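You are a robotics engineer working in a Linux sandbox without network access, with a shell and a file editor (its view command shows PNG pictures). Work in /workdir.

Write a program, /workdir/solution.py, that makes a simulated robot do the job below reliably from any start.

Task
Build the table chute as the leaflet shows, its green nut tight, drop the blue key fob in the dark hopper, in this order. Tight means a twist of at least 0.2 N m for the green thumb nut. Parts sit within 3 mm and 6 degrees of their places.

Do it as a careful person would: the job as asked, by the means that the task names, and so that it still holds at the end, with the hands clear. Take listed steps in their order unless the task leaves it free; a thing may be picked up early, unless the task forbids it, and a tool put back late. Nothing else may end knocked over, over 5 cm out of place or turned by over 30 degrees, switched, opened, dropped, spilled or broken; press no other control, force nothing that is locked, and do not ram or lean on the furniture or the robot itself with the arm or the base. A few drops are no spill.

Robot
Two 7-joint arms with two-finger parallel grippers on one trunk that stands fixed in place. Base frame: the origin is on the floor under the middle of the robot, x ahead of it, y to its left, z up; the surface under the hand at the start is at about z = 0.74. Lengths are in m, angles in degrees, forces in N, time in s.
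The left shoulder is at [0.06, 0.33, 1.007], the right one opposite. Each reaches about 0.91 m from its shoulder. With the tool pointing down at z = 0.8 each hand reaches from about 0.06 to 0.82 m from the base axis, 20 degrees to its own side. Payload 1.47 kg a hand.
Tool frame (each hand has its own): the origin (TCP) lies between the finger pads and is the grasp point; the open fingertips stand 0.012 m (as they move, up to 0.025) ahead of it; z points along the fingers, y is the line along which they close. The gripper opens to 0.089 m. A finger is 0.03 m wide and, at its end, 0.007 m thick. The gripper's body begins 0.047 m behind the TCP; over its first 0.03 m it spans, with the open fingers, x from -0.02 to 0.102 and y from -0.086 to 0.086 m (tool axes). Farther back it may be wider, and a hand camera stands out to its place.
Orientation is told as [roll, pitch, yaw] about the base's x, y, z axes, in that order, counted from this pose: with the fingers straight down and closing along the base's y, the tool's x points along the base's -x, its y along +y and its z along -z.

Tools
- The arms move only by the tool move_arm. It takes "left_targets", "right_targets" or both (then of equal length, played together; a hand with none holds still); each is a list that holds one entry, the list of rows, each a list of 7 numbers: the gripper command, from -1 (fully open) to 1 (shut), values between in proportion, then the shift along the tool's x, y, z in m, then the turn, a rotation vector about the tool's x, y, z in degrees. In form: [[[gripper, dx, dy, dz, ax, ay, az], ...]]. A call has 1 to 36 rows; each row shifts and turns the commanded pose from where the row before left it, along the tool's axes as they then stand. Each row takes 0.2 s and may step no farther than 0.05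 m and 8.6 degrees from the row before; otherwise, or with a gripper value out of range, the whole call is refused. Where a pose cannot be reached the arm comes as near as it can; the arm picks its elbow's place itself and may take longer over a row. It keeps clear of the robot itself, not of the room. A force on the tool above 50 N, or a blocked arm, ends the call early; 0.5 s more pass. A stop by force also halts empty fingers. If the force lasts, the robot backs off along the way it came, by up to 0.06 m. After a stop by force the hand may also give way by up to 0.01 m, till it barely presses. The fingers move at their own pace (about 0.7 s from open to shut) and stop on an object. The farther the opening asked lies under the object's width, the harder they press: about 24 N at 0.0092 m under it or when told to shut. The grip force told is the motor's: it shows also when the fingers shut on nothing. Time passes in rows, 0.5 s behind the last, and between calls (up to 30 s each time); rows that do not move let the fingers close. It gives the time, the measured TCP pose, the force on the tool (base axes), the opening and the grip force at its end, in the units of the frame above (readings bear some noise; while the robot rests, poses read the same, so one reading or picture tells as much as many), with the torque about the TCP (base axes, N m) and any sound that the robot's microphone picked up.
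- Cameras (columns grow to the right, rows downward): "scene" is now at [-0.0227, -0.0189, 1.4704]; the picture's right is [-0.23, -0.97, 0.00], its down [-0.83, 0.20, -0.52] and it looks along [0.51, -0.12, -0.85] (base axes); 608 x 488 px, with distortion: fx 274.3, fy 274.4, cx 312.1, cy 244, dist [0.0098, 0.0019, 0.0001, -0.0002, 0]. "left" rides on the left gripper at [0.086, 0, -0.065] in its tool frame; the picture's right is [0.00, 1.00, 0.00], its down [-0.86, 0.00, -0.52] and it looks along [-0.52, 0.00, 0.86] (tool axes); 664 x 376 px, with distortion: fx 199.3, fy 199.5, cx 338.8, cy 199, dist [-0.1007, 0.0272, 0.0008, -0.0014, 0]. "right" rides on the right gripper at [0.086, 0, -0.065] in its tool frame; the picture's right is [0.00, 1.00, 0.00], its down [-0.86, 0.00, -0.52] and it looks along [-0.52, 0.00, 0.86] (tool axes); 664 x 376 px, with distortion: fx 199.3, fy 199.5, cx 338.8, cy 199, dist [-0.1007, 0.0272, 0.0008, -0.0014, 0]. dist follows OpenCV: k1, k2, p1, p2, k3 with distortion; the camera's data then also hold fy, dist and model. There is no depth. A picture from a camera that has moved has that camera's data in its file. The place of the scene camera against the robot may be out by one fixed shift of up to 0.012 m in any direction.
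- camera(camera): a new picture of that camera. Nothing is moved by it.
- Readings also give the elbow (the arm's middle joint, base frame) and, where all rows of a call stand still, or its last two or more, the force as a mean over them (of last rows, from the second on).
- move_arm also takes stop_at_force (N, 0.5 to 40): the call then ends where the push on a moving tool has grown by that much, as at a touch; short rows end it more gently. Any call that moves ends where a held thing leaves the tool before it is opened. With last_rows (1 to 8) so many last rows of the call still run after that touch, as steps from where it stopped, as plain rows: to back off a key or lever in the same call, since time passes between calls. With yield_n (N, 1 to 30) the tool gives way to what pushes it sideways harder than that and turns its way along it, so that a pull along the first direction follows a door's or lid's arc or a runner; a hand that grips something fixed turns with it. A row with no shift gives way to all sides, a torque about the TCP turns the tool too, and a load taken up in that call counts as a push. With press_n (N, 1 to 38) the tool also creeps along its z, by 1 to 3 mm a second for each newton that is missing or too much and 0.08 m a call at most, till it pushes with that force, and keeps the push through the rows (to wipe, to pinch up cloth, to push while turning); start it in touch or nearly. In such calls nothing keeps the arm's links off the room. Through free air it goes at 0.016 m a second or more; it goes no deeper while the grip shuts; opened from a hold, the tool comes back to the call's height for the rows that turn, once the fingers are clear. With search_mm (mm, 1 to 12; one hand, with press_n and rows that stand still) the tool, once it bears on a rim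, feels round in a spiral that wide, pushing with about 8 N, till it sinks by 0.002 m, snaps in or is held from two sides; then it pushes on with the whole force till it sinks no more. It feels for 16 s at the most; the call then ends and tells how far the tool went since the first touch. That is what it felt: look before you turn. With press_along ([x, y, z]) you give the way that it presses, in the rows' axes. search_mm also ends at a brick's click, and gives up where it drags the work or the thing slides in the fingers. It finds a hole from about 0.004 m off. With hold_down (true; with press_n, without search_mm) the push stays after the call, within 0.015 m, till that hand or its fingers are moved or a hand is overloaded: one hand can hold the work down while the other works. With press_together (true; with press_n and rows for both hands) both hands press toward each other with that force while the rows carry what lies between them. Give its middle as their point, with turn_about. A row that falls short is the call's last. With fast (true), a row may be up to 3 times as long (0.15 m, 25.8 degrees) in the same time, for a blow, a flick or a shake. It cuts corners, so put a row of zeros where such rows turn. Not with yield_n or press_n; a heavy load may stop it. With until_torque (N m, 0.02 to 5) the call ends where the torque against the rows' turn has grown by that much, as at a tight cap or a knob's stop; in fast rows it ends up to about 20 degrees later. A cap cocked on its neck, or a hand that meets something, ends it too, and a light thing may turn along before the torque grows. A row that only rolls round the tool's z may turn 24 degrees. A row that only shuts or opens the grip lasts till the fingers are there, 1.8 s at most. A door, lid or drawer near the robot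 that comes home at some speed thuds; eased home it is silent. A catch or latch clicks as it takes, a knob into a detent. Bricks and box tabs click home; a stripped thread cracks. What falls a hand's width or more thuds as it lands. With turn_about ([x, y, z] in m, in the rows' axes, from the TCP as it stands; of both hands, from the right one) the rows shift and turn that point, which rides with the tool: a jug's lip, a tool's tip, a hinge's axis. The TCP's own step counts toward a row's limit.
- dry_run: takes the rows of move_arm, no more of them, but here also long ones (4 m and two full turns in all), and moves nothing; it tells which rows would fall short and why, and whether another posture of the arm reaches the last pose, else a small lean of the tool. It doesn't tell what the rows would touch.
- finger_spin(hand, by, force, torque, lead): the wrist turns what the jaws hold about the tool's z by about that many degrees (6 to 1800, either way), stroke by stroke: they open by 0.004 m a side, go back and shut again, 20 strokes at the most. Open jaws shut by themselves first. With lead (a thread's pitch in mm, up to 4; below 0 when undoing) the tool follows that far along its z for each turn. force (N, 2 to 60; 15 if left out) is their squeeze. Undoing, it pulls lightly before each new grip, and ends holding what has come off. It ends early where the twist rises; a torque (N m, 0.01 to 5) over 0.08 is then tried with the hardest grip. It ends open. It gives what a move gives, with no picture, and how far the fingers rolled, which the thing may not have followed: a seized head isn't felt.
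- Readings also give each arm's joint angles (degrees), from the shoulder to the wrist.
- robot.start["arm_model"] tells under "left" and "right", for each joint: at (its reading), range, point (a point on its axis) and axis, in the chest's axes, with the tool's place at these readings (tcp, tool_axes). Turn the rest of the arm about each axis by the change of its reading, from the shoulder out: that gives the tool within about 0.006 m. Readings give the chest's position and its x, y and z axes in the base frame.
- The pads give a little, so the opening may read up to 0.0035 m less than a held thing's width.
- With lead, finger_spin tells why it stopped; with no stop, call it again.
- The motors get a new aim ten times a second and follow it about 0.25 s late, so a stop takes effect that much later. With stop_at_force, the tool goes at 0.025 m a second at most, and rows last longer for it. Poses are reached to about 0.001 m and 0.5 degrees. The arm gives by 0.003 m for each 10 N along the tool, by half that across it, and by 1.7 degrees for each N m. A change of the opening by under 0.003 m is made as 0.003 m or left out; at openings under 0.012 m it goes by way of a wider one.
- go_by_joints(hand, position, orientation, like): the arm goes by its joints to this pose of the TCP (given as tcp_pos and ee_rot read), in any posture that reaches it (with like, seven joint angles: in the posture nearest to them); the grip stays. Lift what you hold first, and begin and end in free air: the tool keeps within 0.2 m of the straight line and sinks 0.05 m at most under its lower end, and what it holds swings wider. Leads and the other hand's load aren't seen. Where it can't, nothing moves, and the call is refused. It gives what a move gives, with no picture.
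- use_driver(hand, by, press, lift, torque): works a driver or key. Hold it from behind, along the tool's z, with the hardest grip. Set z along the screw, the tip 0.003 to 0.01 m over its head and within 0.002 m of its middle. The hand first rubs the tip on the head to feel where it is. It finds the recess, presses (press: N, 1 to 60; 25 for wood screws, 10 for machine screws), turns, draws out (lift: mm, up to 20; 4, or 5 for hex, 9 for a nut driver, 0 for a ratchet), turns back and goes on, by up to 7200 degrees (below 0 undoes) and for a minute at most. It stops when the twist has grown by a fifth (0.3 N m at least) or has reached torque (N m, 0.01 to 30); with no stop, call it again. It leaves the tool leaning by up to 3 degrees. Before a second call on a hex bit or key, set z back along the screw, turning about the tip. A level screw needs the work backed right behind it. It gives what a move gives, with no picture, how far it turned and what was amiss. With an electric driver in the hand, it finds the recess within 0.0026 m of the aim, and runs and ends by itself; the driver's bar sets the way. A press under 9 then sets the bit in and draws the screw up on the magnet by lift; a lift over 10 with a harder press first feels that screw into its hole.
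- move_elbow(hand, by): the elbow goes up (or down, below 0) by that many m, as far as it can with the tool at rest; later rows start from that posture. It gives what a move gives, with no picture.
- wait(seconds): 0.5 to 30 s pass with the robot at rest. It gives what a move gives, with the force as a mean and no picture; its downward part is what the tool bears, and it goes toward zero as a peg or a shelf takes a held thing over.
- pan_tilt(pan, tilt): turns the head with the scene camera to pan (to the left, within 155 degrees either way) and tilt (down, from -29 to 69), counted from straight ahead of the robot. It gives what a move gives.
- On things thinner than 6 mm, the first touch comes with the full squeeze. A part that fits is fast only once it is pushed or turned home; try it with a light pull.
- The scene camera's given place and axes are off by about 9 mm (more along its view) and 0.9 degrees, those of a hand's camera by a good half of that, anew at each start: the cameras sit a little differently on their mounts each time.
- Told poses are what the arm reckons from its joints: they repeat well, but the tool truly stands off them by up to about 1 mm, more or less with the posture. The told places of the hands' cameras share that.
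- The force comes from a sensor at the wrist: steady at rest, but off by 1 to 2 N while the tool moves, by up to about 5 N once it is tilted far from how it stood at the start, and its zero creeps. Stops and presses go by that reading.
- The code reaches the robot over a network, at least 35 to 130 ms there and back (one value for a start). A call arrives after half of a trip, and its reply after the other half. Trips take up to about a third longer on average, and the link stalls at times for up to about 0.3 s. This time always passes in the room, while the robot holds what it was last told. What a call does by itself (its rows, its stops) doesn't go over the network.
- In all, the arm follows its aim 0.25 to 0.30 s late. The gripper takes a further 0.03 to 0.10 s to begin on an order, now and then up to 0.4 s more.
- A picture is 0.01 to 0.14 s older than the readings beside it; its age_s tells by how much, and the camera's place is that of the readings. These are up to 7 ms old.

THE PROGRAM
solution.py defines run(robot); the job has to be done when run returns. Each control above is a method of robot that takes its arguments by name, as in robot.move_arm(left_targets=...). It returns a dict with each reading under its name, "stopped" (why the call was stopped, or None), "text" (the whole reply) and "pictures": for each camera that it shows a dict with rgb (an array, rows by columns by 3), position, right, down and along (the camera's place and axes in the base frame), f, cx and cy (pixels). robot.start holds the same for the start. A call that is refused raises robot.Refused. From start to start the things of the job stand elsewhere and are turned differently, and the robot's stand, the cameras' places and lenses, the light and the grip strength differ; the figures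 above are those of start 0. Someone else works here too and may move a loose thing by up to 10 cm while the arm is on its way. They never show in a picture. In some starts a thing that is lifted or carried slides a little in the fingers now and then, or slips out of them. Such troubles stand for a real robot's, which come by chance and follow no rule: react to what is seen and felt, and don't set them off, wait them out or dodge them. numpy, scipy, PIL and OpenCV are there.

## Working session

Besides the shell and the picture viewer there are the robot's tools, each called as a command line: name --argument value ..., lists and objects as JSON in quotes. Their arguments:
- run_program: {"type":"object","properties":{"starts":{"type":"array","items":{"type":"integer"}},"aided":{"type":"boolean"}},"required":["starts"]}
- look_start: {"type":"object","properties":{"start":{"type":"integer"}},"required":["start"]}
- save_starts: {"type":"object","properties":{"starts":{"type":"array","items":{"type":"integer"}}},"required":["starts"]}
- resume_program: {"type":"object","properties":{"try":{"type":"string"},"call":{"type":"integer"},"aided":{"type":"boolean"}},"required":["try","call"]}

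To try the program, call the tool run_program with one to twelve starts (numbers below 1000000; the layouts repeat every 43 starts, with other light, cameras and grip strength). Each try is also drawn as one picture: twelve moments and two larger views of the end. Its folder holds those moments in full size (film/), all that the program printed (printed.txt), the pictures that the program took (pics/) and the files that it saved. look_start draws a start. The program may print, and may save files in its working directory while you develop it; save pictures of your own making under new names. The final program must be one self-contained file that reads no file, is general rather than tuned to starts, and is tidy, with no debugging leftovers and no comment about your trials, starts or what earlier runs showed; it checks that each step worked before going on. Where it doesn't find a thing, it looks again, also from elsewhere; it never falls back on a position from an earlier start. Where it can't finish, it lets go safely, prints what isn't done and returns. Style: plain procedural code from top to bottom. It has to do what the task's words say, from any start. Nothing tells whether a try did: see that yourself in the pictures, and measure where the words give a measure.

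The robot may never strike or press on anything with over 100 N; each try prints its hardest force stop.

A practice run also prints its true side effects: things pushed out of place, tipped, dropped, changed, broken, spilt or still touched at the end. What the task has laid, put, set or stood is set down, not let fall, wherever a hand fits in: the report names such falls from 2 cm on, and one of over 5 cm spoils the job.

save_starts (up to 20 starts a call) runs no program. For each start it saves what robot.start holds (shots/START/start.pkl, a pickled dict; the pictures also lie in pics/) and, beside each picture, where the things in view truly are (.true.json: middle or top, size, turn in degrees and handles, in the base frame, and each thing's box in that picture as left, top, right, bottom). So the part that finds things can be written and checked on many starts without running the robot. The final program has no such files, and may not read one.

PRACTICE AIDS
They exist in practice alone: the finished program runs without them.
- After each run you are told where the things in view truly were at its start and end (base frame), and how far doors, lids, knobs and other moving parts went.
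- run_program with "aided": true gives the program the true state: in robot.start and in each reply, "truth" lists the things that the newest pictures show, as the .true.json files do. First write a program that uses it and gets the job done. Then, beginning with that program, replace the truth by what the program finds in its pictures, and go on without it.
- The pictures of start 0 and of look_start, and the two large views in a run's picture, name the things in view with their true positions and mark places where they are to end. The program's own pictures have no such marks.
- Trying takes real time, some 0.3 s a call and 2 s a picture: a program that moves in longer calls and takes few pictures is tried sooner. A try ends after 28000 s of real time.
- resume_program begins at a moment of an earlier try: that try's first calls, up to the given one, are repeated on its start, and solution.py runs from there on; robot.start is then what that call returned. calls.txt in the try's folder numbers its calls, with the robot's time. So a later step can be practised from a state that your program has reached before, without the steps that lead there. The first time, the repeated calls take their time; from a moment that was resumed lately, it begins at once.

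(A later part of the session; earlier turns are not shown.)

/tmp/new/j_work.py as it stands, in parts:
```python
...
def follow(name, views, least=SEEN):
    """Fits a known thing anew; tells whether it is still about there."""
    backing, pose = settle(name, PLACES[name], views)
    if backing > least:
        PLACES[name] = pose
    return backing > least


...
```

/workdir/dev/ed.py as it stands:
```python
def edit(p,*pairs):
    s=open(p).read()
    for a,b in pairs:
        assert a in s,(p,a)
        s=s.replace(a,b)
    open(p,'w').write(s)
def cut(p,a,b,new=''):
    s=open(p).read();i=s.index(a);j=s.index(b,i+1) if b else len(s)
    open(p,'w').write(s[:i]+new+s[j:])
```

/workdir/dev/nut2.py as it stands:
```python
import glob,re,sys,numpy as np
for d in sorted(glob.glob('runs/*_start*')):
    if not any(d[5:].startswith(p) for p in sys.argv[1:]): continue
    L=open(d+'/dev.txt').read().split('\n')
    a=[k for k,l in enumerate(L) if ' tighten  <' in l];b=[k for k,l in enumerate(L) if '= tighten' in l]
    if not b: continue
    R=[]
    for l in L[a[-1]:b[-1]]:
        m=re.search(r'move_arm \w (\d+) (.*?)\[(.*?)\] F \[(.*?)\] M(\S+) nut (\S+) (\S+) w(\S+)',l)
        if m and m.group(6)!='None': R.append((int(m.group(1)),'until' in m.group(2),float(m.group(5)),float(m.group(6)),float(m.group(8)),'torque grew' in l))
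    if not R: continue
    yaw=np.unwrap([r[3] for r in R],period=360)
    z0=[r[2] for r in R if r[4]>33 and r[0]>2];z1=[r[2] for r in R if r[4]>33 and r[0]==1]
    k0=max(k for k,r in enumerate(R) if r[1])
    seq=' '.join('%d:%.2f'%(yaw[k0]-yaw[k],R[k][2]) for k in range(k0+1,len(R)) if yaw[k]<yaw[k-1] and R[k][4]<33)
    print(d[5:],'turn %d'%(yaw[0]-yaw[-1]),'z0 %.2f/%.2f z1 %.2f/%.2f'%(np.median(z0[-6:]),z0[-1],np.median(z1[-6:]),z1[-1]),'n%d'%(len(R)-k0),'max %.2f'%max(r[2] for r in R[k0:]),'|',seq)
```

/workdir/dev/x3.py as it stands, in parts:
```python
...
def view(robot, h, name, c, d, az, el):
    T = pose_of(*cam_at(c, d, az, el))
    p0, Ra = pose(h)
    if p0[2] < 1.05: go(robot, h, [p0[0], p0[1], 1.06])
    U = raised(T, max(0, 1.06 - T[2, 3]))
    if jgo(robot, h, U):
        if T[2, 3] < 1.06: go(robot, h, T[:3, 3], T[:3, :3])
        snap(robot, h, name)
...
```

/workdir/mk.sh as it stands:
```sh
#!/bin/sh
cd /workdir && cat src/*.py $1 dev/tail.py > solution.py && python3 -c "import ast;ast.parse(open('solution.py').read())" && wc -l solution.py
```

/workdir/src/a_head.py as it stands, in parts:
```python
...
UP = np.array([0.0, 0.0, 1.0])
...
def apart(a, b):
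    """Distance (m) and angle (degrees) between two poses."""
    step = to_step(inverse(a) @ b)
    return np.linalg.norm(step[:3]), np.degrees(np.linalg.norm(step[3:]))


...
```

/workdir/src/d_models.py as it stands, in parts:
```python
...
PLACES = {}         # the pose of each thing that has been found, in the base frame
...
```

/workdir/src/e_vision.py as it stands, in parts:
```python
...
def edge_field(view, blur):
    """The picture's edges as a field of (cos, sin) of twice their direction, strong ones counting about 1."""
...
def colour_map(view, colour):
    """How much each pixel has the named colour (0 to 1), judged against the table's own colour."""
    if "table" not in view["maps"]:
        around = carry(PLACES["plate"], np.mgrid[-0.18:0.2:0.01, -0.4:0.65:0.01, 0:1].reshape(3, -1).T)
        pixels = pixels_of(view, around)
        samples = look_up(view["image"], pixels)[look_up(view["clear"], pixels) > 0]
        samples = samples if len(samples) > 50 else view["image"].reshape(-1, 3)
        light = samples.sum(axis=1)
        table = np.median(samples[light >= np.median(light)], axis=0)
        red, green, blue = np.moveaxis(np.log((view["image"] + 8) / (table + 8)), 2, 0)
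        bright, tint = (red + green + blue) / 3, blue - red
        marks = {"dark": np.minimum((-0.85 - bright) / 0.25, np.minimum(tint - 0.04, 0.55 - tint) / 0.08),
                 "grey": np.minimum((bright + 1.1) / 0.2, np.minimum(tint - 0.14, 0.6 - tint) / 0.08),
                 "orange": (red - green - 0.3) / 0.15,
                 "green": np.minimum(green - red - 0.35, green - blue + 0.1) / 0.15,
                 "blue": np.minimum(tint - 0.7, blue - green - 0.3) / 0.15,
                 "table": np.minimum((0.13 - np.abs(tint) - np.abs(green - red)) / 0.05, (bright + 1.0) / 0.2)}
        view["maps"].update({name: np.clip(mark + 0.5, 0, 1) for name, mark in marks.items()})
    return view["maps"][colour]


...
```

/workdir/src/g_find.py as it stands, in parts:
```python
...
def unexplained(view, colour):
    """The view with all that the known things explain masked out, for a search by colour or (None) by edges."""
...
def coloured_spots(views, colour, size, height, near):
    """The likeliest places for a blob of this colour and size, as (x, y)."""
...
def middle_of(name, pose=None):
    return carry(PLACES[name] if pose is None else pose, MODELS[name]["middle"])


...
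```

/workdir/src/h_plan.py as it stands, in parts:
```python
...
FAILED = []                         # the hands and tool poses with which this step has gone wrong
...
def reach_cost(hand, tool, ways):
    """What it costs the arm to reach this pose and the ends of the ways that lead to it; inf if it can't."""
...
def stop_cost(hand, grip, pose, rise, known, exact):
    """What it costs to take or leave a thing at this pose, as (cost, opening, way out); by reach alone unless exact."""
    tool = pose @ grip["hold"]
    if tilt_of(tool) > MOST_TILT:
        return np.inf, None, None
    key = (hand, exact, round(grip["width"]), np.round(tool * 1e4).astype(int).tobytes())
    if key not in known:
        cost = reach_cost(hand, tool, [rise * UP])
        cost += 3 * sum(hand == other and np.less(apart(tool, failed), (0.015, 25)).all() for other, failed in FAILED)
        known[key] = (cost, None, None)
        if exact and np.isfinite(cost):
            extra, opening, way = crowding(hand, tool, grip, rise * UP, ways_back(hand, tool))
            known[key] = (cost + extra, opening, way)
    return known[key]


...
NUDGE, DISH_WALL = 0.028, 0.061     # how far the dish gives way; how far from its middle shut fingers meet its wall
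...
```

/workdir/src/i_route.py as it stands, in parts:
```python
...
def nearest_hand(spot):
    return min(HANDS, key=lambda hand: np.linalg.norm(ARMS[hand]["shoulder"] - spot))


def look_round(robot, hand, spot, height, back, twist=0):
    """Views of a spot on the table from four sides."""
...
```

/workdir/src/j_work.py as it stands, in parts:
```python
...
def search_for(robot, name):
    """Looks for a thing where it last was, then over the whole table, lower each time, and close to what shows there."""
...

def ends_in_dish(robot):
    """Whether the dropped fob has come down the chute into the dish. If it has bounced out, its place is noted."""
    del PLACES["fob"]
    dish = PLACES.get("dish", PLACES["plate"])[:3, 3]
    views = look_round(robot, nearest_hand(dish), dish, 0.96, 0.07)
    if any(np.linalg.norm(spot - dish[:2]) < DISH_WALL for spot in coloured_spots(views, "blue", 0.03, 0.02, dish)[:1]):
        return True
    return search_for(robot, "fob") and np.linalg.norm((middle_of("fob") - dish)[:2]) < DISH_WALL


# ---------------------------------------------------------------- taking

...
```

```bash
cd /workdir; cat src/i_route.py; cat dev/mem.py; cat dev/ed.py; cat dev/bounce.py; python3 dev/nut2.py 025
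```

```text
# ---------------------------------------------------------------- routes through free air

MARGIN = 0.02


def held_pose(tool):
    return tool @ inverse(HELD["hold"])


def room_at(hand, tool, joints):
    """How far the arm, its hand and what it holds are from the table and all things."""
    solids = [(hand_model(width_of(hand)), tool)] + ([(BODIES[HELD["name"]], held_pose(tool))] if HELD else [])
    return min([room_for(model, pose, enough=MARGIN) for model, pose in solids] + [forearm_room(hand, joints)])


def ladder(hand, tool, joints):
    """Poses that lead up and away from a pose step by step, each with its joint angles."""
    rungs, room = [(tool, joints)], room_at(hand, tool, joints)
    while len(rungs) < 11 and tool[2, 3] < 1.22:
        inward = unit((ARMS[hand]["shoulder"] - tool[:3, 3]) * (1, 1, 0))
        aside, options = np.cross(UP, inward), []
        for rank, way in enumerate((UP, -tool[:3, 2], UP + inward, UP - inward, inward, aside, -aside, -inward)):
            step = 0.04 * unit(way)
            posture = best_posture(ARMS[hand], shift(*step) @ tool, joints)[0]
            if posture is not None and np.abs(posture - joints).max() < 45:
                rooms = [room_at(hand, shift(*step * share) @ tool, posture) for share in (0.3, 0.65, 1)]
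                options.append((min(*rooms, room + MM, 0.008) - rank * 0.1 * MM, rooms[-1], step, posture))
                if min(rooms) >= min(room, 0.008):
                    break
        least, reached, step, posture = max(options, key=lambda entry: entry[0], default=(-np.inf,) * 4)
        if least < min(room - MM, 0.003):
            break
        tool, joints, room = shift(*step) @ tool, posture, reached
        rungs.append((tool, joints))
    return rungs


def swing_is_clear(hand, start, end, leeway):
    """Whether the arm keeps its margin on the way between two postures, and the tool its leeway from the straight line."""
    path = np.linspace(start, end, int(np.abs(end - start).max() / 2.5) + 2)
    tools = arm_poses(ARMS[hand], path)[0]
    places = tools[:, :3, 3]
    line = np.linspace(places[0], places[-1], 30)
    if (places[:, 2].min() < min(places[0, 2], places[-1, 2]) - leeway
            or np.linalg.norm(places[:, None] - line, axis=2).min(axis=1).max() > 0.13 + leeway):
        return False
    coarse_first = sorted(range(len(path)), key=lambda k: (k not in (0, len(path) - 1), k % 5))
    return all(room_at(hand, tools[k], path[k]) >= MARGIN for k in coarse_first)


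def swings_between(hand, start, end, detour, leeway):
    """Clear swings from one posture to another as (pose, joints), straight or by way of a high pose; else None."""
    arm = ARMS[hand]
    last = (arm_poses(arm, end)[0][0], end)
    if not detour:
        return [last] if swing_is_clear(hand, start, end, leeway) else None
    halfway = (start + end) / 2
    for height in (1.1, 1.2, 1.28):
        tool = arm_poses(arm, halfway)[0][0]
        tool = within_reach(hand, raised(tool, max(height - tool[2, 3], 0)))
        joints = best_posture(arm, tool, halfway)[0]
        if joints is not None and swing_is_clear(hand, start, joints, leeway) and swing_is_clear(hand, joints, end, leeway):
            return [(tool, joints), last]
    return None


def within_reach(hand, tool):
    """The pose, drawn level toward the middle of the arm's reach till the arm gets there with ease."""
    for _ in range(40):
        if best_posture(ARMS[hand], tool)[1] < 5:
            break
        tool = shift(*0.02 * unit(np.array([0.4, SIDE[hand] * 0.3, tool[2, 3]]) - tool[:3, 3])) @ tool
    return tool


def route_to(hand, target):
    """The lowest clear route as (poses to climb through, swings, poses to sink through), or None."""
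    joints = best_posture(ARMS[hand], target)[0]
    if joints is None or room_at(hand, target, joints) < -0.003:
        return None
    out, back = ladder(hand, tool_of(hand), joints_of(hand)), ladder(hand, target, joints)
    free_out, free_back = ([k for k, rung in enumerate(rungs) if room_at(hand, *rung) >= MARGIN] for rungs in (out, back))
    pairs = sorted(((i, j) for i in free_out for j in free_back), key=lambda pair: pair[0] ** 2 + pair[1] ** 2)
    for detour, leeway in ((False, 0.04), (True, 0.04), (False, 0.25), (True, 0.25)):
        for i, j in pairs[::-1][:12] if detour else pairs:
            swings = swings_between(hand, out[i][1], back[j][1], detour, leeway)
            if swings:
                return ([pose for pose, _ in out[1:i + 1]], swings[:-1] + [back[j]], [pose for pose, _ in back[:j][::-1]])
    return None


def travel(robot, hand, target):
    """Brings the tool to the target through free air; tells whether it got there unstopped."""
    distance, angle = apart(tool_of(hand), target)
    if distance < 0.012 and angle < 8:
        return glide(robot, hand, target, stop_at_force=6)
    route = route_to(hand, target)
    if route is None:
        return False
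    climb, swings, sink = route
    return (glide(robot, hand, *climb) and all(swing(robot, hand, *stage) for stage in swings)
            and glide(robot, hand, *sink[:-1]) and glide(robot, hand, *sink[-1:], stop_at_force=6))


def park(robot, hand):
    """Puts a hand up and aside, turned as it needs the least motion."""
    spots = [fingers_down(0.27, SIDE[hand] * 0.55, 1.13, yaw) for yaw in range(0, 360, 30)]
    spots.sort(key=lambda spot: best_posture(ARMS[hand], spot, joints_of(hand))[1])
    return any(travel(robot, hand, spot) for spot in spots[:3])


def use(robot, hand):
    """Makes this hand the busy one; tells whether the other is out of its way."""
    if BUSY["hand"] != hand and park(robot, BUSY["hand"]):
        BUSY["hand"] = hand
    return BUSY["hand"] == hand


# ---------------------------------------------------------------- looking round

SURVEYS = (((0.225,), 1.08, 0.10, 0), ((0.12, 0.36), 1.0, 0.07, 40), ((0.08, 0.25, 0.42), 0.95, 0.04, 20))


def nearest_hand(spot):
    return min(HANDS, key=lambda hand: np.linalg.norm(ARMS[hand]["shoulder"] - spot))


def look_round(robot, hand, spot, height, back, twist=0):
    """Views of a spot on the table from four sides."""
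    views = []
    if use(robot, hand):
        set_grip(robot, hand, OPEN)
        bearing = np.degrees(np.arctan2(*(spot - ARMS[hand]["shoulder"])[1::-1])) + twist
        turns = (50, 135, 225, 310) if SIDE[hand] * joints_of(hand)[6] < 0 else (310, 225, 135, 50)
        for degrees in turns:
            tool = fingers_down(*spot[:2], height, bearing + SIDE[hand] * degrees) @ shift(x=back)
            while room_for(hand_model(OPEN), within_reach(hand, tool)) < MARGIN and tool[2, 3] < 1.15:
                tool = raised(tool, 0.03)
            if travel(robot, hand, within_reach(hand, tool)):
                views.append(look(robot, hand))
    return views


def survey(robot, distances, height, back, twist):
    """Views of the whole table, each half by the hand on its side, at these distances from the plate's middle."""
    views = []
    for hand in sorted(HANDS, key=lambda hand: hand != BUSY["hand"]):
        for distance in distances:
            spot = carry(PLACES["plate"], np.array([0.03, 0.075 + SIDE[hand] * distance, 0]))
            views += look_round(robot, hand, spot, height, back, twist)
    return views


exec(open('dev/env.py').read())
import resource
rss=lambda:resource.getrusage(resource.RUSAGE_SELF).ru_maxrss//1024
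print('base',rss())
S=shots(sys.argv[1]);calls=sorted(S);t=time.process_time()
V=[restore(S[c]) for c in calls if c<=20]
restore(S[calls[8]]);PLACES.clear()
find_plate(V);calibrate(V, ["plate"], (5, 4, 3, 2));find_leaflet(V);find_the_rest(V);print(len(V),rss(),time.process_time()-t)
keep=dict(PLACES),dict(MOUNTS)
V+=[restore(S[c]) for c in calls if 20<c<=int(sys.argv[2])]
PLACES.clear();PLACES.update(keep[0]);MOUNTS.update(keep[1])
find_the_rest(V);print(len(V),rss(),time.process_time()-t,[n for n in ORDER if n not in PLACES])
print(np.array([middle_of(n) for n in ORDER if n in PLACES]).sum(0)*1000)
def edit(p,*pairs):
    s=open(p).read()
    for a,b in pairs:
        assert a in s,(p,a)
        s=s.replace(a,b)
    open(p,'w').write(s)
def cut(p,a,b,new=''):
    s=open(p).read();i=s.index(a);j=s.index(b,i+1) if b else len(s)
    open(p,'w').write(s[:i]+new+s[j:])


# ---- development: the first drop of the fob lands beside the dish
_BOUNCED = []
_put0 = put
def put(robot, move):
    name, hand = move["name"], move["hand"]
    if name != "fob" or _BOUNCED: return _put0(robot, move)
    _BOUNCED.append(1)
    rng = np.random.default_rng(int(READING["time"] * 100))
    for _ in range(60):
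        a, r = rng.uniform(0, 360), rng.uniform(0.09, 0.14)
        spot = PLACES["plate"][:3, 3] + r * turn("z", a)[:3, 0]
        T = fingers_down(spot[0], spot[1], 0.83, rng.uniform(0, 360))
        for _ in range(8):
            if room_for(hand_model(40), T) < 0.025: T = raised(T, 0.015)
        if abs(spot[0] - PLACES["plate"][0, 3]) < 0.045 and spot[1] > PLACES["plate"][1, 3]: continue
        if best_posture(ARMS[hand], T)[0] is not None and route_to(hand, T):
            travel(robot, hand, T); break
    _log("INJECT fob")
    set_grip(robot, hand, 40)
    HELD.clear(); PLACES["fob"] = move["goal"]
    return "home" if ends_in_dish(robot) else "again"
025_start100 turn 2176 z0 -0.01/-0.02 z1 -0.01/-0.01 n28 max 0.38 | 3:0.13 6:0.11 9:0.15 12:0.22 15:0.20 17:0.32 18:0.22 19:0.22 20:0.38
025_start104 turn 737 z0 0.01/0.02 z1 0.01/0.01 n12 max 0.35 | 3:0.11 6:0.12 9:0.14 12:0.17 15:0.20 17:0.27 19:0.35 20:0.25
025_start108 turn 2192 z0 -0.01/-0.01 z1 0.00/-0.02 n16 max 0.41 | 3:0.11 6:0.15 9:0.16 10:0.17 11:0.21 12:0.20 14:0.34 16:0.25 18:0.41
025_start117 turn 2176 z0 0.05/0.05 z1 -0.01/0.00 n10 max 0.37 | 3:0.20 5:0.18 9:0.22 11:0.35 14:0.31 16:0.37
025_start86 turn 20 z0 0.00/0.00 z1 0.00/0.00 n12 max 0.38 | 3:0.11 6:0.15 9:0.15 12:0.27 15:0.24 17:0.23 20:0.36 22:0.38
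025_start88 turn -679 z0 -0.01/-0.01 z1 0.00/-0.01 n19 max 0.36 | 3:0.08 6:0.11 9:0.10 12:0.18 14:0.24 15:0.19 16:0.21 17:0.24 19:0.30 21:0.36
025_start91 turn 2176 z0 -0.01/-0.01 z1 -0.01/0.00 n16 max 0.39 | 3:0.13 6:0.16 9:0.20 10:0.17 11:0.28 13:0.26 15:0.23 17:0.39
```

```bash
cd /workdir; cat > dev/e31.py <<'EOF'
exec(open('dev/ed.py').read())
cut('src/j_work.py','def ends_in_dish(robot):','# ---------------------------------------------------------------- taking','''def comes_down(robot):
    """Whether the dropped fob has run down the chute, and into the dish if that stands at its foot."""
    del PLACES["fob"]
    foot, reach = PLACES["plate"][:3, 3], np.inf
    views = look_round(robot, nearest_hand(foot), foot, 0.96, 0.07)
    if "dish" in PLACES and follow("dish", views, 0.3) and np.linalg.norm((middle_of("dish") - foot)[:2]) < 0.05:
        foot, reach = middle_of("dish"), DISH_WALL
    if any(np.linalg.norm(spot - foot[:2]) < reach for spot in coloured_spots(views, "blue", 0.03, 0.02, foot)[:1]):
        return True
    return search_for(robot, "fob") and np.linalg.norm((middle_of("fob") - foot)[:2]) < reach


''')
edit('src/j_work.py',('ends_in_dish','comes_down'))
edit('dev/tail.py',('ends_in_dish','comes_down'))
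edit('dev/bounce.py',('ends_in_dish','comes_down'))
EOF
python3 dev/e31.py; grep -n '"maps"\|maps=\|"table"\|colour_map\|edge_field' src/*.py dev/env.py; cat dev/env.py; ls; ls runs | tail -30
```

```text
src/e_vision.py:9:            "dist": np.array(picture.get("dist", np.zeros(5)), float), "maps": {}}
src/e_vision.py:55:def edge_field(view, blur):
src/e_vision.py:57:    if blur not in view["maps"]:
src/e_vision.py:62:        view["maps"][blur] = cv2.GaussianBlur(field * view["clear"][..., None], (0, 0), blur)
src/e_vision.py:63:    return view["maps"][blur]
src/e_vision.py:66:def colour_map(view, colour):
src/e_vision.py:68:    if "table" not in view["maps"]:
src/e_vision.py:82:                 "table": np.minimum((0.13 - np.abs(tint) - np.abs(green - red)) / 0.05, (bright + 1.0) / 0.2)}
src/e_vision.py:83:        view["maps"].update({name: np.clip(mark + 0.5, 0, 1) for name, mark in marks.items()})
src/e_vision.py:84:    return view["maps"][colour]
src/e_vision.py:224:            field = look_up(edge_field(view, blur), project(view, points.astype(np.float32)))
src/g_find.py:84:            total, weight = total + counts * look_up(colour_map(view, colour), pixels), weight + counts
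src/g_find.py:146:    return [look_up(colour_map(view, COLOURS[name]), 0.7 * pixels + 0.3 * pixels.mean(axis=0)).mean()
src/g_find.py:180:    return name == "dish" or max(shares) > 0.7 and room_for(MODELS[name], pose, [name, "leaflet", "dish", "table"], 0) > -0.005
src/g_find.py:191:    bare = [dict(view, maps={1.2: edge_field(view, 1.2) * unexplained(view, None)[..., None]}) for view in views]
src/h_plan.py:133:    return min(gaps + [enough] + [carry(pose, model["corners"])[:, 2].min() - TABLE_Z] * ("table" not in skip))
src/h_plan.py:321:                if elsewhere and on_table(name, goal) and room_for(model, goal, [name, "table"]) > 0.02:
src/h_plan.py:413:              key=lambda way: room_for(BODIES["dish"], shift(*way * NUDGE) @ PLACES["dish"], ["dish", "plate", "table"], 0.005))
src/h_plan.py:434:    least = min(room_for(MODELS[name], raised(place, 0.002), [name, "table"]), MM) - MM
src/h_plan.py:438:            if room_for(MODELS[name], raised(end, 0.002), [name, "table"]) < least or not (on_table(name, end) or way[0] > 0.4):
import sys,os,pickle,time,glob,json
os.environ.setdefault('OMP_NUM_THREADS','1');os.environ.setdefault('OPENBLAS_NUM_THREADS','1')
sys.path.insert(0,'/workdir/dev')
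for _f in sorted(glob.glob('/workdir/src/*.py')): exec(compile(open(_f).read(),_f,'exec'))
from mont import mont
np.set_printoptions(precision=3,suppress=True,linewidth=170)
cv2.setNumThreads(1)
def truth(s):
    D={}
    for f in glob.glob(f'/workdir/shots/{s%43}/pics/*.true.json'):
        for t in json.load(open(f))['things']: D[t['name']+('T' if 'top' in t else '')]=t
    return D
def overlay(v,items,z=1.0,c=None,size=None,flip=True,g=0.7):
    H,W=v['image'].shape[:2];size=size or (int(W*z),int(H*z));c=(W/2,H/2) if c is None else c;s=-z if flip else z
    A=np.array([[s,0,size[0]/2-s*c[0]],[0,s,size[1]/2-s*c[1]]])
    im=cv2.warpAffine((255*(np.clip(v['image'][:,:,::-1],0,255)/255.)**g).astype(np.uint8),A,size,flags=cv2.INTER_CUBIC)
    for it in items:
        m,T=it[:2];_,px,_,_=visible_edges(v,m,T,*it[2:])
        for q in px: cv2.circle(im,tuple(int(x*16) for x in A@np.r_[q,1]),10,(0,0,255),-1,cv2.LINE_AA,4)
    return im
import multiprocessing as mp
plates=pickle.load(open('dev/plates.pkl','rb'))
def load(s,cal=False):
    MOUNTS.update({h:np.eye(4) for h in HANDS});PLACES.clear()
    V=[make_view(*l) for l in pickle.load(open(f'data/survey_{s}.pkl','rb'))]
    if cal:
        M,T=pickle.load(open(f'data/cal_{s}.pkl','rb'));MOUNTS.update(M);PLACES['plate']=T
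    return V
SS=sorted(int(f.split('_')[1][:-4]) for f in glob.glob('data/survey_*'))
TN={"short pillar":"short pillar","medium pillar":"medium pillar","tall pillar":"tall pillar","low section":"low slide section","medium section":"medium slide section","high section":"high-walled slide section","hopper":"dark hopper","nut":"green thumb nut","guard":"orange dish guard","sign":"green sign","fob":"blue key fob","dish":"clear dish","print board":"print board","pillar board":"pillar board","leaflet":"chute leaflet"}
def err(s,n,T):
    t=truth(s).get(TN.get(n))
    if t is None: return '?'
    return '%s %d'%(','.join(map(str,((carry(T,MODELS[n]['middle'])-t['centre'])*1000).round().astype(int))),(heading(T)-t['yaw']+180)%360-180)
def pmap(f,L):
    with mp.Pool(2) as P:
        for o in P.imap(f,L): print(o,flush=True)
def true_scene(s):
    "PLACES from the truth files, else from the survey"
    st=pickle.load(open(f'shots/{s}/start.pkl','rb'))
    for h in HANDS: ARMS[h]=arm_geometry(st,h);GRIPS[h]=OPEN
    note(st);PLACES.clear()
    if os.path.exists(f'data/pl_{s}.pkl'): PLACES.update(pickle.load(open(f'data/pl_{s}.pkl','rb')))
    else: return False
    return True
def desc(m,pose):
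    if m is None: return 'NONE'
    if 'way' in m: return 'SHOVE %s c%.1f'%(m['name'],m['cost'])
    a,b=pose@m['hold'],m['goal']@m['hold']
    return '%s c%.1f w%.0f tilt %.0f/%.0f cam %.0f/%.0f open %.0f/%.0f'%(m['hand'][0],m['cost'],m['width'],tilt_of(a),tilt_of(b),heading(a),heading(b),m['coming'][0],m['going'][0])+('' if m.get('home',1) else ' TABLE %s'%m['goal'][:3,3].round(2))
def shots(run):
    "the logged looks of a run, by call number"
    d=glob.glob(f'runs/{run}*')[0] if not os.path.isdir(str(run)) else run
    F=sorted((f for f in glob.glob(d+'/pics/*.png') if not os.path.basename(f).startswith('000_') and 'scene' not in f),key=lambda f:int(os.path.basename(f).split('_')[0]))
    L=pickle.load(open(d+'/shots.pkl','rb'));F=F[len(F)-len(L):]
    return {s['call']:dict(s,file=f) for s,f in zip(L,F)}
def restore(s):
    PLACES.clear();PLACES.update(s['places']);MOUNTS.update(s['mounts']);HELD.clear();HELD.update(s['held']);BUILT[:]=s['built'];READING.update(s['reading'])
    rgb=cv2.imread(s['file'])[:,:,::-1]
    return make_view(s['hand'],dict(s['pic'],rgb=rgb),s['tool'],s['width'])
def grid(ims,n,path='view/a.png'):
    while len(ims)%n: ims.append(ims[0]*0)
    cv2.imwrite(path,np.vstack([np.hstack(ims[k:k+n]) for k in range(0,len(ims),n)]))
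data
dev
mk.sh
pics
runs
shots
solution.py
src
start0
view
023_start74
023_start75
023_start76
023_start77
023_start78
024_start110
024_start67
024_start79
024_start80
024_start81
024_start82
024_start83
024_start84
024_start85
025_start100
025_start104
025_start108
025_start113
025_start117
025_start121
025_start126
025_start153
025_start86
025_start88
025_start91
025_start95
026_start104
027_start104
028_start104
028_start27
```

```bash
cd /workdir; cat > dev/e32.py <<'EOF'
exec(open('dev/ed.py').read())
edit('src/e_vision.py',
(', float), "maps": {}}', ', float), "blur": None, "colour": None}'),
('''    if blur not in view["maps"]:
''','''    if view["blur"] != blur:
'''),
('''        view["maps"][blur] = cv2.GaussianBlur(field * view["clear"][..., None], (0, 0), blur)
    return view["maps"][blur]
''','''        view.update(blur=blur, edges=cv2.GaussianBlur(field * view["clear"][..., None], (0, 0), blur))
    return view["edges"]
'''),
('''    if "table" not in view["maps"]:
''','''    if view["colour"] != colour:
'''),
('''blue - green - 0.3) / 0.15,
                 "table": np.minimum((0.13 - np.abs(tint) - np.abs(green - red)) / 0.05, (bright + 1.0) / 0.2)}
        view["maps"].update({name: np.clip(mark + 0.5, 0, 1) for name, mark in marks.items()})
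    return view["maps"][colour]
''','''blue - green - 0.3) / 0.15}
        view.update(colour=colour, colouring=np.clip(marks[colour] + 0.5, 0, 1))
    return view["colouring"]
'''))
edit('src/g_find.py',('dict(view, maps={1.2: edge_field(view, 1.2) * unexplained(view, None)[..., None]})','dict(view, blur=1.2, edges=edge_field(view, 1.2) * unexplained(view, None)[..., None])'))
EOF
python3 dev/e32.py; (python3 dev/mem.py 024_start80 41 > /tmp/m1.txt 2>&1 &) ; python3 dev/mem.py 024_start67 141; cat /tmp/m1.txt; cat src/b_solid.py src/c_arm.py
```

```text
base 97
8 210 48.768362497999995
56 594 62.938600906 ['nut']
[4395.469  715.226 7753.73 ]
base 97
8 214 51.919663657
16 275 55.196234549 []
[5602.504  598.127 8492.367]
# ---------------------------------------------------------------- solids: unions of convex pieces

def box(x0, x1, y0, y1, z0, z1):
    return np.array([(x, y, z) for x in (x0, x1) for y in (y0, y1) for z in (z0, z1)], float)


def upright(outline, z0, z1):
    return np.array([(x, y, z) for z in (z0, z1) for x, y in outline], float)


def sideways(profile, y0, y1):
    return np.array([(x, y, z) for y in (y0, y1) for x, z in profile], float)


def circle(radius, count, x=0.0, y=0.0):
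    angles = np.arange(count) * 2 * np.pi / count
    return np.c_[x + radius * np.cos(angles), y + radius * np.sin(angles)]


def cut_corners(x0, x1, y0, y1, cut):
    return [(x0 + cut, y0), (x1 - cut, y0), (x1, y0 + cut), (x1, y1 - cut),
            (x1 - cut, y1), (x0 + cut, y1), (x0, y1 - cut), (x0, y0 + cut)]


def walls(x, y, levels):
    """Four walls round (x, y). A level is (z, inner half x, inner half y, outer half x, outer half y)."""
    corners = [(1, 1), (-1, 1), (-1, -1), (1, -1), (1, 1)]
    return [np.array([(x + sx * level[k], y + sy * level[k + 1], level[0])
                      for sx, sy in corners[side:side + 2] for level in levels for k in (1, 3)])
            for side in range(4)]


def convex_piece(corners):
    """The planes of a convex piece, and its edges as (corner, corner, plane, plane)."""
    hull = ConvexHull(corners)
    planes, face_of = [], []
    for plane in hull.equations:
        same = [k for k, known in enumerate(planes) if plane[:3] @ known[:3] > 0.99995]
        if not same:
            planes.append(plane)
        face_of.append(same[0] if same else len(planes) - 1)
    edges = []
    for k, triangle in enumerate(hull.simplices):
        for corner, other in enumerate(hull.neighbors[k]):
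            if other > k and face_of[other] != face_of[k]:
                edges.append((*np.delete(triangle, corner), face_of[k], face_of[other]))
    return np.array(planes), edges


def depth_in(model, points):
    """How far each point lies outside the solid (below 0: inside)."""
    heights = points @ model["planes"][:, :3].T + model["planes"][:, 3]
    return np.maximum.reduceat(heights, model["first"], axis=1).min(axis=1)


def solid(pieces, spacing=2.0, marks=()):
    """A model from convex pieces (mm), with sample points along the edges that show.

    Marks are further lines on its faces, each as (one end, other end, the face's normal).
    """
    pieces = [piece * MM for piece in pieces]
    hulls = [convex_piece(piece) for piece in pieces]
    corners = np.vstack(pieces)
    middle = (corners.min(axis=0) + corners.max(axis=0)) / 2
    model = {"corners": corners, "middle": middle, "half": corners.max(axis=0) - middle,
             "radius": np.linalg.norm(corners - middle, axis=1).max(),
             "cuts": np.cumsum([len(piece) for piece in pieces[:-1]]),
             "planes": np.vstack([planes for planes, _ in hulls]),
             "first": np.cumsum([0] + [len(planes) for planes, _ in hulls[:-1]])}
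    lines = [(piece[a], piece[b], planes[left, :3], planes[right, :3], 0)
             for piece, (planes, edges) in zip(pieces, hulls) for a, b, left, right in edges]
    lines += [(np.array(a) * MM, np.array(b) * MM, normal, normal, 1) for a, b, normal in marks]
    rows = []
    for a, b, left, right, is_mark in lines:
        count = int(round(np.linalg.norm(b - a) / (spacing * MM)))
        rows += [np.r_[a + (k + 0.5) / count * (b - a), unit(b - a), left, right, is_mark] for k in range(count)]
    points, along, left, right, is_mark = np.split(np.array(rows), [3, 6, 9, 12], axis=1)
    is_mark = is_mark[:, 0] > 0
    shows, seam = np.zeros((2, len(points)), bool)
    for face, other in ((left, right), (right, left)):
        inward = 0.3 * MM * unit(face * np.sum(face * other, axis=1, keepdims=True) - other)
        above = 0.05 * MM * face
        bare = depth_in(model, points + inward + above) > 0
        flush = (depth_in(model, points - inward + above) > 0) & (depth_in(model, points - inward - above) < 0)
        shows |= bare
        seam |= bare & flush
    keep = np.flatnonzero(shows & ~seam | is_mark)
    keep = keep[np.sort(np.unique(np.round(points[keep] / (0.2 * MM)), axis=0, return_index=True)[1])]
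    model.update(points=points[keep], along=along[keep], left=left[keep], right=right[keep],
                 sharp=(is_mark | (np.sum(left * right, axis=1) < 0.85))[keep])
    return model


def hidden_by(model, eye, points):
    """Which points the solid hides from the eye; both are given in the solid's frame."""
    start = model["planes"][:, :3] @ eye + model["planes"][:, 3] + 0.1 * MM
    slope = (points - eye) @ model["planes"][:, :3].T
    slope[np.abs(slope) < 1e-12] = 1e-12
    reach = -start / slope
    enter = np.maximum.reduceat(np.where(slope < 0, reach, 0.0), model["first"], axis=1)
    leave = np.minimum.reduceat(np.where(slope > 0, reach, 1.0), model["first"], axis=1)
    return (enter < leave).any(axis=1)


def edges_seen(model, eye):
    """The edge samples that an eye in the solid's frame sees, and which of them are outlines."""
    sight = unit(eye - model["points"])
    left, right = np.sum(sight * model["left"], axis=1), np.sum(sight * model["right"], axis=1)
    outline = left * right < 0
    crease = (np.minimum(left, right) > 0.12) & model["sharp"]
    index = np.flatnonzero(outline | crease)
    index = index[~hidden_by(model, eye, model["points"][index])]
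    return index, outline[index]


# ---------------------------------------------------------------- the arms' geometry

def spins(axis, angles):
    """Rotation matrices about y or z for an array of angles (rad)."""
    c, s = np.cos(angles), np.sin(angles)
    out = np.zeros(np.shape(angles) + (3, 3))
    i, j, k = (2, 0, 1) if axis == "y" else (0, 1, 2)
    out[..., i, i], out[..., i, j], out[..., j, i], out[..., j, j], out[..., k, k] = c, -s, s, c, 1.0
    return out


def arm_geometry(start, hand):
    """The arm's joints and tool at zero joint angles, counted from its shoulder."""
    told = start["arm_model"][hand]
    moved, points, axes = np.eye(4), [], []
    for angle, point, axis in zip(told["at"], np.array(told["point"]), unit(np.array(told["axis"]))):
        points.append(carry(moved, point))
        axes.append(moved[:3, :3] @ axis)
        moved = moved @ shift(*point) @ from_step(np.r_[0, 0, 0, -np.radians(angle) * axis]) @ shift(*-point)
    in_plane = np.array([1.0, 0.0, 1.0])
    return {"shoulder": points[0] + start["chest position"], "signs": np.sign(np.sum(axes, axis=1)),
            "elbow": (points[3] - points[0]) * in_plane, "forearm": (points[5] - points[3]) * in_plane,
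            "reach": (carry(moved, np.array(told["tcp"])) - points[5]) * in_plane,
            "tool": np.round(moved[:3, :3] @ np.array(told["tool_axes"]).T), "range": np.array(told["range"])}


def arm_poses(arm, joints):
    """Tool poses, elbows and wrists for rows of joint angles."""
    a = np.radians(np.atleast_2d(joints)) * arm["signs"]
    upper = spins("z", a[:, 0]) @ spins("y", a[:, 1]) @ spins("z", a[:, 2])
    fore = upper @ spins("y", a[:, 3])
    palm = fore @ spins("z", a[:, 4]) @ spins("y", a[:, 5])
    elbows = arm["shoulder"] + upper @ arm["elbow"]
    wrists = elbows + fore @ arm["forearm"]
    tools = np.tile(np.eye(4), (len(a), 1, 1))
    tools[:, :3, :3] = palm @ spins("z", a[:, 6]) @ arm["tool"]
    tools[:, :3, 3] = wrists + palm @ arm["reach"]
    return tools, elbows, wrists


def all_postures(arm, tool):
    """Joint angles that reach the tool pose, solved in closed form for each angle of the last joint."""
    last = np.radians(np.arange(-170.0, 171.0, 2.0))
    palm = tool[:3, :3] @ arm["tool"].T @ spins("z", -last)
    wrist = tool[:3, 3] - palm @ arm["reach"] - arm["shoulder"]
    upper, fore = arm["elbow"], arm["forearm"]
    bend = (np.sum(wrist ** 2, axis=1) - upper @ upper - fore @ fore) / (2 * np.linalg.norm(upper) * np.linalg.norm(fore))
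    fourth = np.arccos(np.clip(bend, -1, 1)) + np.arctan2(upper[0], upper[2]) - np.arctan2(fore[0], fore[2])
    in_fore = spins("y", -fourth) @ upper + fore
    in_palm = np.einsum("nji,nj->ni", palm, wrist)
    sine = -in_palm[:, 1] / in_fore[:, 0]
    ok = (np.abs(bend) < 0.985) & (np.abs(sine) < 1)
    last, palm, fourth, in_fore, in_palm, sine = last[ok], palm[ok], fourth[ok], in_fore[ok], in_palm[ok], sine[ok]
    found = []
    for fifth in (np.arcsin(sine), np.pi - np.arcsin(sine)):
        sixth = np.arctan2(in_fore[:, 0] * np.cos(fifth), in_fore[:, 2]) - np.arctan2(in_palm[:, 0], in_palm[:, 2])
        top = palm @ spins("y", -sixth) @ spins("z", -fifth) @ spins("y", -fourth)
        for way in (1, -1):
            found.append(np.c_[np.arctan2(way * top[:, 1, 2], way * top[:, 0, 2]),
                               way * np.arccos(np.clip(top[:, 2, 2], -1, 1)),
                               np.arctan2(way * top[:, 2, 1], -way * top[:, 2, 0]), fourth, fifth, sixth, last])
    joints = (np.degrees(np.vstack(found)) * arm["signs"] + 180) % 360 - 180
    return joints[((joints > arm["range"][:, 0] + 5) & (joints < arm["range"][:, 1] - 5)).all(axis=1)]


def posture_costs(arm, joints):
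    """Low for an arm with its elbow up, away from the trunk, the other shoulder, its stops and from full stretch."""
    tools, elbows, wrists = arm_poses(arm, joints)
    to_shoulder = np.linalg.norm(tools[0, :3] @ (0.06, 0, -0.1, 1) - arm["shoulder"] * (1, -1, 1))
    slack = np.minimum(joints - arm["range"][:, 0], arm["range"][:, 1] - joints)
    cost = np.sum(np.maximum(30 - slack, 0) ** 2, axis=1) / 250
    cost += (joints[:, 2] / 60) ** 2 + (joints[:, 4] / 50) ** 2 + (joints[:, 0] / 150) ** 2
    cost += (np.maximum(50 - joints[:, 3], 0) / 12) ** 2 + (np.maximum(10 - joints[:, 5], 0) / 15) ** 2
    cost += (np.maximum(1.12 - elbows[:, 2], 0) / 0.03) ** 2 + (np.maximum(0.9 - wrists[:, 2], 0) / 0.03) ** 2
    cost += (np.maximum(0.22 - np.linalg.norm(elbows[:, :2], axis=1), 0) / 0.02) ** 2
    to_chest = np.linalg.norm(wrists - np.clip(wrists, (0.02, -0.33, 0), (0.02, 0.33, 1.0)), axis=1)
    cost += (np.maximum(0.17 - to_chest, 0) / 0.012) ** 2
    return cost + (max(0.27 - to_shoulder, 0) / 0.015) ** 2


def best_posture(arm, tool, near=None):
    """The easiest joint angles for a tool pose and their cost, or (None, inf)."""
    joints = all_postures(arm, tool)
    if not len(joints):
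        return None, np.inf
    cost = posture_costs(arm, joints)
    if near is not None:
        cost = cost + np.sum(((joints - near) / 60) ** 2, axis=1)
    best = np.argmin(cost)
    return (joints[best], cost[best]) if cost[best] < 12 else (None, np.inf)
```

```bash
cd /workdir; cat > dev/e33.py <<'EOF'
exec(open('dev/ed.py').read())
edit('src/h_plan.py',
('''        cost = reach_cost(hand, tool, [rise * UP])
        cost += 3 * sum(hand == other and np.less(apart(tool, failed), (0.015, 25)).all() for other, failed in FAILED)
''','''        failures = sum(hand == other and np.less(apart(tool, failed), (0.015, 25)).all() for other, failed in FAILED)
        cost = reach_cost(hand, tool, [rise * UP]) + 3 * failures if failures < 4 else np.inf
'''))
EOF
python3 dev/e33.py; ./mk.sh; cat src/d_models.py
```

```text
2232 solution.py
# ---------------------------------------------------------------- the kit and the hand (sizes in mm)

SOCKET_Y = {"short pillar": 95.0, "medium pillar": 162.0, "tall pillar": 229.0}
PILLAR_HEIGHT = {"short pillar": 66.0, "medium pillar": 102.0, "tall pillar": 145.0}
PILLAR_UNDER = {"low section": "short pillar", "medium section": "medium pillar", "high section": "tall pillar"}
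PLATE_TOP, BOARD_TOP = 8.0, 6.0
MAST_X, MAST_Y, MAST_TOP, TENON_TOP, STUD_TOP = 81.7, 227.8, 222.0, 234.3, 244.4
SIGN_SLOT, GUARD_SLOT = (-47.8, 162.0), (0.0, -88.1)
HOPPER_HOLE, HOPPER_ARM, HOPPER_RIM = 81.7, 14.0, 44.0
NUT_HEIGHT = 13.0
RACKED = {"print board": {"fob": -74.8, "sign": 67.8}, "pillar board": {"tall pillar": -60.0, "medium pillar": 0.0}}


def pocket(x, y, inner, outer, z0, z1):
    return walls(x, y, [(z, *inner, *outer) for z in (z0, z1)])


def bar(x, y, z0, z1):
    """A 20 mm profile and the lips of its four grooves."""
    lips = [[(x + 9.9 * a - side * b, y + 9.9 * b + side * a, z) for z in (z0, z1)] + [(a, b, 0)]
            for a, b in ((1, 0), (0, 1), (-1, 0), (0, -1)) for side in (2.3, -2.3)]
    return [box(x - 9.9, x + 9.9, y - 9.9, y + 9.9, z0, z1)], lips


def plate_model():
    pieces, lips = bar(MAST_X, MAST_Y, PLATE_TOP, MAST_TOP)
    pieces += [upright(cut_corners(-79.8, 79.8, -98, 263.7, 3), 0, PLATE_TOP), box(79.8, 103.6, 200.7, 255.5, 0, PLATE_TOP),
               upright(cut_corners(MAST_X - 6.8, MAST_X + 6.8, MAST_Y - 6.8, MAST_Y + 6.8, 0.1), MAST_TOP, TENON_TOP),
               upright(circle(2.8, 8, MAST_X, MAST_Y), TENON_TOP, STUD_TOP)]
    for y in SOCKET_Y.values():
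        pieces += pocket(0, y, (10.6, 10.6), (13.4, 13.4), PLATE_TOP, 25)
    pieces += pocket(*SIGN_SLOT, (3, 30.7), (5.6, 33.3), PLATE_TOP, 17.5)
    pieces += pocket(*GUARD_SLOT, (20.6, 3.8), (23.2, 7), PLATE_TOP, 25)
    return solid(pieces, 4.0, lips)


def section_model(back, wall_top, floor):
    """A slide section; x runs downhill."""
    profile = [(back, 0), (32.4, 0)] + wall_top
    pieces = [sideways(profile, 25, 27.8), sideways(profile, -27.8, -25),
              sideways([(-32.4, 0), (32.4, 0), (32.4, 8), (-32.4, floor)], -25, 25)]
    if back < -32.4:
        pieces.append(box(back, -32.4, -25, 25, 0, wall_top[-1][1]))
    return solid(pieces, 2.5)


def hopper_model():
    near, far = HOPPER_HOLE - 7.5, HOPPER_HOLE + 7.5
    throat = (14.3, 24, 24, 27.7, 27.7)
    pieces = walls(0, 0, [(0, *throat[1:]), throat]) + walls(0, 0, [throat, (HOPPER_RIM, 37.8, 37.8, 41.4, 41.4)])
    pieces += [box(-16, 16, 27.7, near, 0, HOPPER_ARM), box(-16, 16, far, 97.6, 0, HOPPER_ARM),
               box(-16, -7.5, near, far, 0, HOPPER_ARM), box(7.5, 16, near, far, 0, HOPPER_ARM)]
    return solid(pieces, 2.5)


def guard_model():
    """The guard stands on its tab, and its head leans toward +y."""
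    levels = [(0, 20.1, 0), (35.3, 20.1, 0), (54.2, 29, 0), (84.4, 29, 13.7), (90.4, 23, 16.4)]
    rings = [[(side * half, y + skin, z) for side in (1, -1) for skin in (-2.8, 2.8)] for z, half, y in levels]
    return solid([np.array(sum(rings[a:b], []), float) for a, b in ((0, 2), (1, 3), (2, 5))])


def dish_body():
    inner, outer = circle(68, 16), circle(76, 16)
    return solid([upright(outer, 0, 3)] + [upright([inner[k - 1], inner[k], outer[k - 1], outer[k]], 3, 49.5)
                                           for k in range(16)], 6.0)


def kit_models():
    lip = upright(circle(67.7, 48), 49, 49)
    stations = (32.4, 16.2, 0, -16.2, -32.4)
    bow = [(10.4 + 22 * np.cos(a), 60.8 + 22 * np.sin(a)) for a in np.linspace(0, np.pi / 2, 6)]
    pillar_board = [upright(cut_corners(-90, 90, -29.7, 29.7, 3), 0, BOARD_TOP)]
    for x in (-60, 0, 60):
        pillar_board += pocket(x, 0, (11.6, 11.6), (14.2, 14.2), BOARD_TOP, 22.2)
    print_board = [upright(cut_corners(-109.7, 109.7, -36, 36, 3), 0, BOARD_TOP)]
    print_board += pocket(-74.8, 0, (23.7, 4.1), (26.3, 6.6), BOARD_TOP, 11.5)
    print_board += pocket(-5, 0, (21.3, 6), (24.2, 8.7), BOARD_TOP, 21.7)
    print_board += pocket(67.8, 0, (31.1, 4), (33.6, 6.2), BOARD_TOP, 14)
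    models = {
        "plate": plate_model(), "hopper": hopper_model(), "guard": guard_model(),
        "low section": section_model(-32.4, list(zip(stations, (36.4, 47.9, 57.1, 64, 68.2))), 40.3),
        "medium section": section_model(-32.4, list(zip(stations, (36.6, 49.9, 61, 69.6, 75.2))), 47.3),
        "high section": section_model(-35.6, bow + [(-35.6, 82.8)], 50.5),
        "nut": solid([upright(circle(13.6, 24), 0, NUT_HEIGHT)], 1.2),
        "sign": solid([box(-30, 30, -2.4, 2.4, 0, 34)]),
        "fob": solid([sideways(cut_corners(-22.3, 22.3, 0, 18.6, 2.5), -2.8, 2.8)], 1.2),
        "pillar board": solid(pillar_board, 3.0), "print board": solid(print_board, 3.0),
        "dish": solid([upright(circle(71.5, 48), 48.4, 49)], 4.8, [(lip[k], lip[k + 1], UP) for k in range(48)]),
        "leaflet": solid([sideways([(-96, 0), (96, 0), (49, 276)], -210, 210)], 6.0)}
    for name, height in PILLAR_HEIGHT.items():
        pieces, lips = bar(0, 0, 0, height)
        models[name] = solid(pieces, 2.5, lips)
    for board, pieces in (("pillar board", pillar_board), ("print board", print_board)):
        models["full " + board] = solid(pieces + [models[name]["corners"] / MM + (x, 0, BOARD_TOP)
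                                                  for name, x in RACKED[board].items()], 3.0)
    return models


def knuckle(width, lead=0):
    """Where a finger's main joint, or a point so many degrees on along its arc, stands at an opening (y, z in mm)."""
    angle = np.arcsin((width / 2 - 9) / 55) + np.radians(lead)
    return 35 + 55 * np.sin(angle), 55 * np.cos(angle) - 90.9


def fingertip(width):
    """How far the fingertips stand ahead of the TCP (mm)."""
    return knuckle(width)[1] + 61


def slab(outline, half):
    return np.array([(x, y, z) for x in (-half, half) for y, z in outline], float)


def hand_model(width, fingers_only=False):
    """The gripper with its camera and wrist at an opening (mm), in the tool frame."""
    key = (round(width), fingers_only)
    if key not in HAND_MODELS:
        (y, z), (outer_y, outer_z), pad = knuckle(key[0]), knuckle(key[0], 28), key[0] / 2
        finger = [box(-15.5, 15.5, pad, pad + 7, z + 18, z + 61), box(-8, 8, pad + 3, pad + 13.5, z + 14, z + 52),
                  slab([(pad + 3, z + 21), (pad + 13.5, z + 21), (y + 7, z + 2), (outer_y + 2, outer_z + 1), (42, -97)], 9),
                  slab([(y - 10, z + 19), (y - 22, z + 17), (14, -72), (27, -80), (y + 2, z)], 15.5)]
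        body = np.vstack([upright(cut_corners(-20, 28, -49, 49, 8), -47, -55),
                          upright(cut_corners(-28, 31, -53, 53, 12), -75, -90),
                          upright(cut_corners(-39, 39, -48, 48, 22), -135, -150)])
        rest = [body, box(-55, -25, -16, 16, -118, -80), box(-10, 10, -55, 55, -177, -135), upright(circle(44, 8), -150, -290),
                sideways([(30, -123), (36, -131), (100, -85), (94, -77)], -7, 7),
                sideways([(96, -61), (76, -73), (90, -98), (109, -86)], -16, 16)]
        HAND_MODELS[key] = solid(finger + [piece * (1, -1, 1) for piece in finger] + ([] if fingers_only else rest), 7.0)
    return HAND_MODELS[key]


def open_pads():
    """The outlines of the open fingers' pads that a hand's own camera sees against the room."""
    outline = [(-15.6, -30), (15.6, -30), (15.6, 9.1), (13.6, 11.1), (-13.6, 11.1), (-15.6, 9.1)]
    model = solid([sideways(outline, 45.1, 51.7), sideways(outline, -51.7, -45.1)], 0.8)
    x, _, z = model["points"].T / MM
    keep = z > np.where(x < 0, -17, 3)
    return {**model, **{key: model[key][keep] for key in ("points", "along", "left", "right")}, "sharp": z[keep] > np.inf}


def resting_on(name, down):
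    """The pose in which a thing touches level ground with this direction of its own pointing down."""
    pose = pose_of(axes=Rotation.align_vectors([-UP], [down])[0].as_matrix())
    return raised(pose, -carry(pose, MODELS[name]["corners"])[:, 2].min())


def turned_over(name):
    """The half turn about a thing's middle that swaps its top and its foot."""
    middle = MODELS[name]["middle"]
    return shift(*middle) @ turn("y", 180) @ shift(*-middle)


def stances_of(name):
    """The ways in which a thing can rest on level ground, its usual one first."""
    foot, sides = (0, 0, -1), [(1, 0, 0), (-1, 0, 0), (0, 1, 0), (0, -1, 0)]
    downs = {"guard": [(0, 0.984, -0.178), (0, -1, 0)], "sign": [foot, (0, 1, 0)], "fob": [foot, (0, 1, 0)],
             "hopper": [foot, (0, 0, 1), (0.95, 0, -0.3), (-0.95, 0, -0.3)],
             "nut": [foot, (1, 0, 0), (0, 0, 1)], **{pillar: [foot, (1, 0, 0)] for pillar in PILLAR_HEIGHT},
             **{section: [foot] + sides for section in PILLAR_UNDER}}.get(name, [])
    head_over_an_edge = shift(z=2.8 * MM) @ turn("x", -90)
    return ([resting_on(name, down) for down in downs] or [np.eye(4)]) + [head_over_an_edge] * (name == "guard")


def leanings_of(name):
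    """Tilts that come near to each way in which a thing can lean; a thing's symmetry spares some."""
    if name in PILLAR_HEIGHT or name == "nut":
        return [resting_on(name, (np.cos(angle), 0, -np.sin(angle))) for angle in np.radians(range(8, 81, 9))]
    heights, angles = np.linspace(-0.99, 0.99, 90), np.arange(90) * np.pi * (3 - 5 ** 0.5)
    downs = np.c_[np.sqrt(1 - heights ** 2)[:, None] * np.c_[np.cos(angles), np.sin(angles)], heights]
    return [resting_on(name, down) for down in downs if name not in ("sign", "fob") or down[1] > 0 > down[2]]


HAND_MODELS = {}
MODELS, OPEN_PADS = kit_models(), open_pads()
BODIES = {**MODELS, "dish": dish_body()}
STANCES = {name: stances_of(name) for name in MODELS}
PLACES = {}         # the pose of each thing that has been found, in the base frame
BUILT = []          # the parts that are home
MOUNTS = {}         # for each hand camera: its true pose in the frame that the robot tells for it
```

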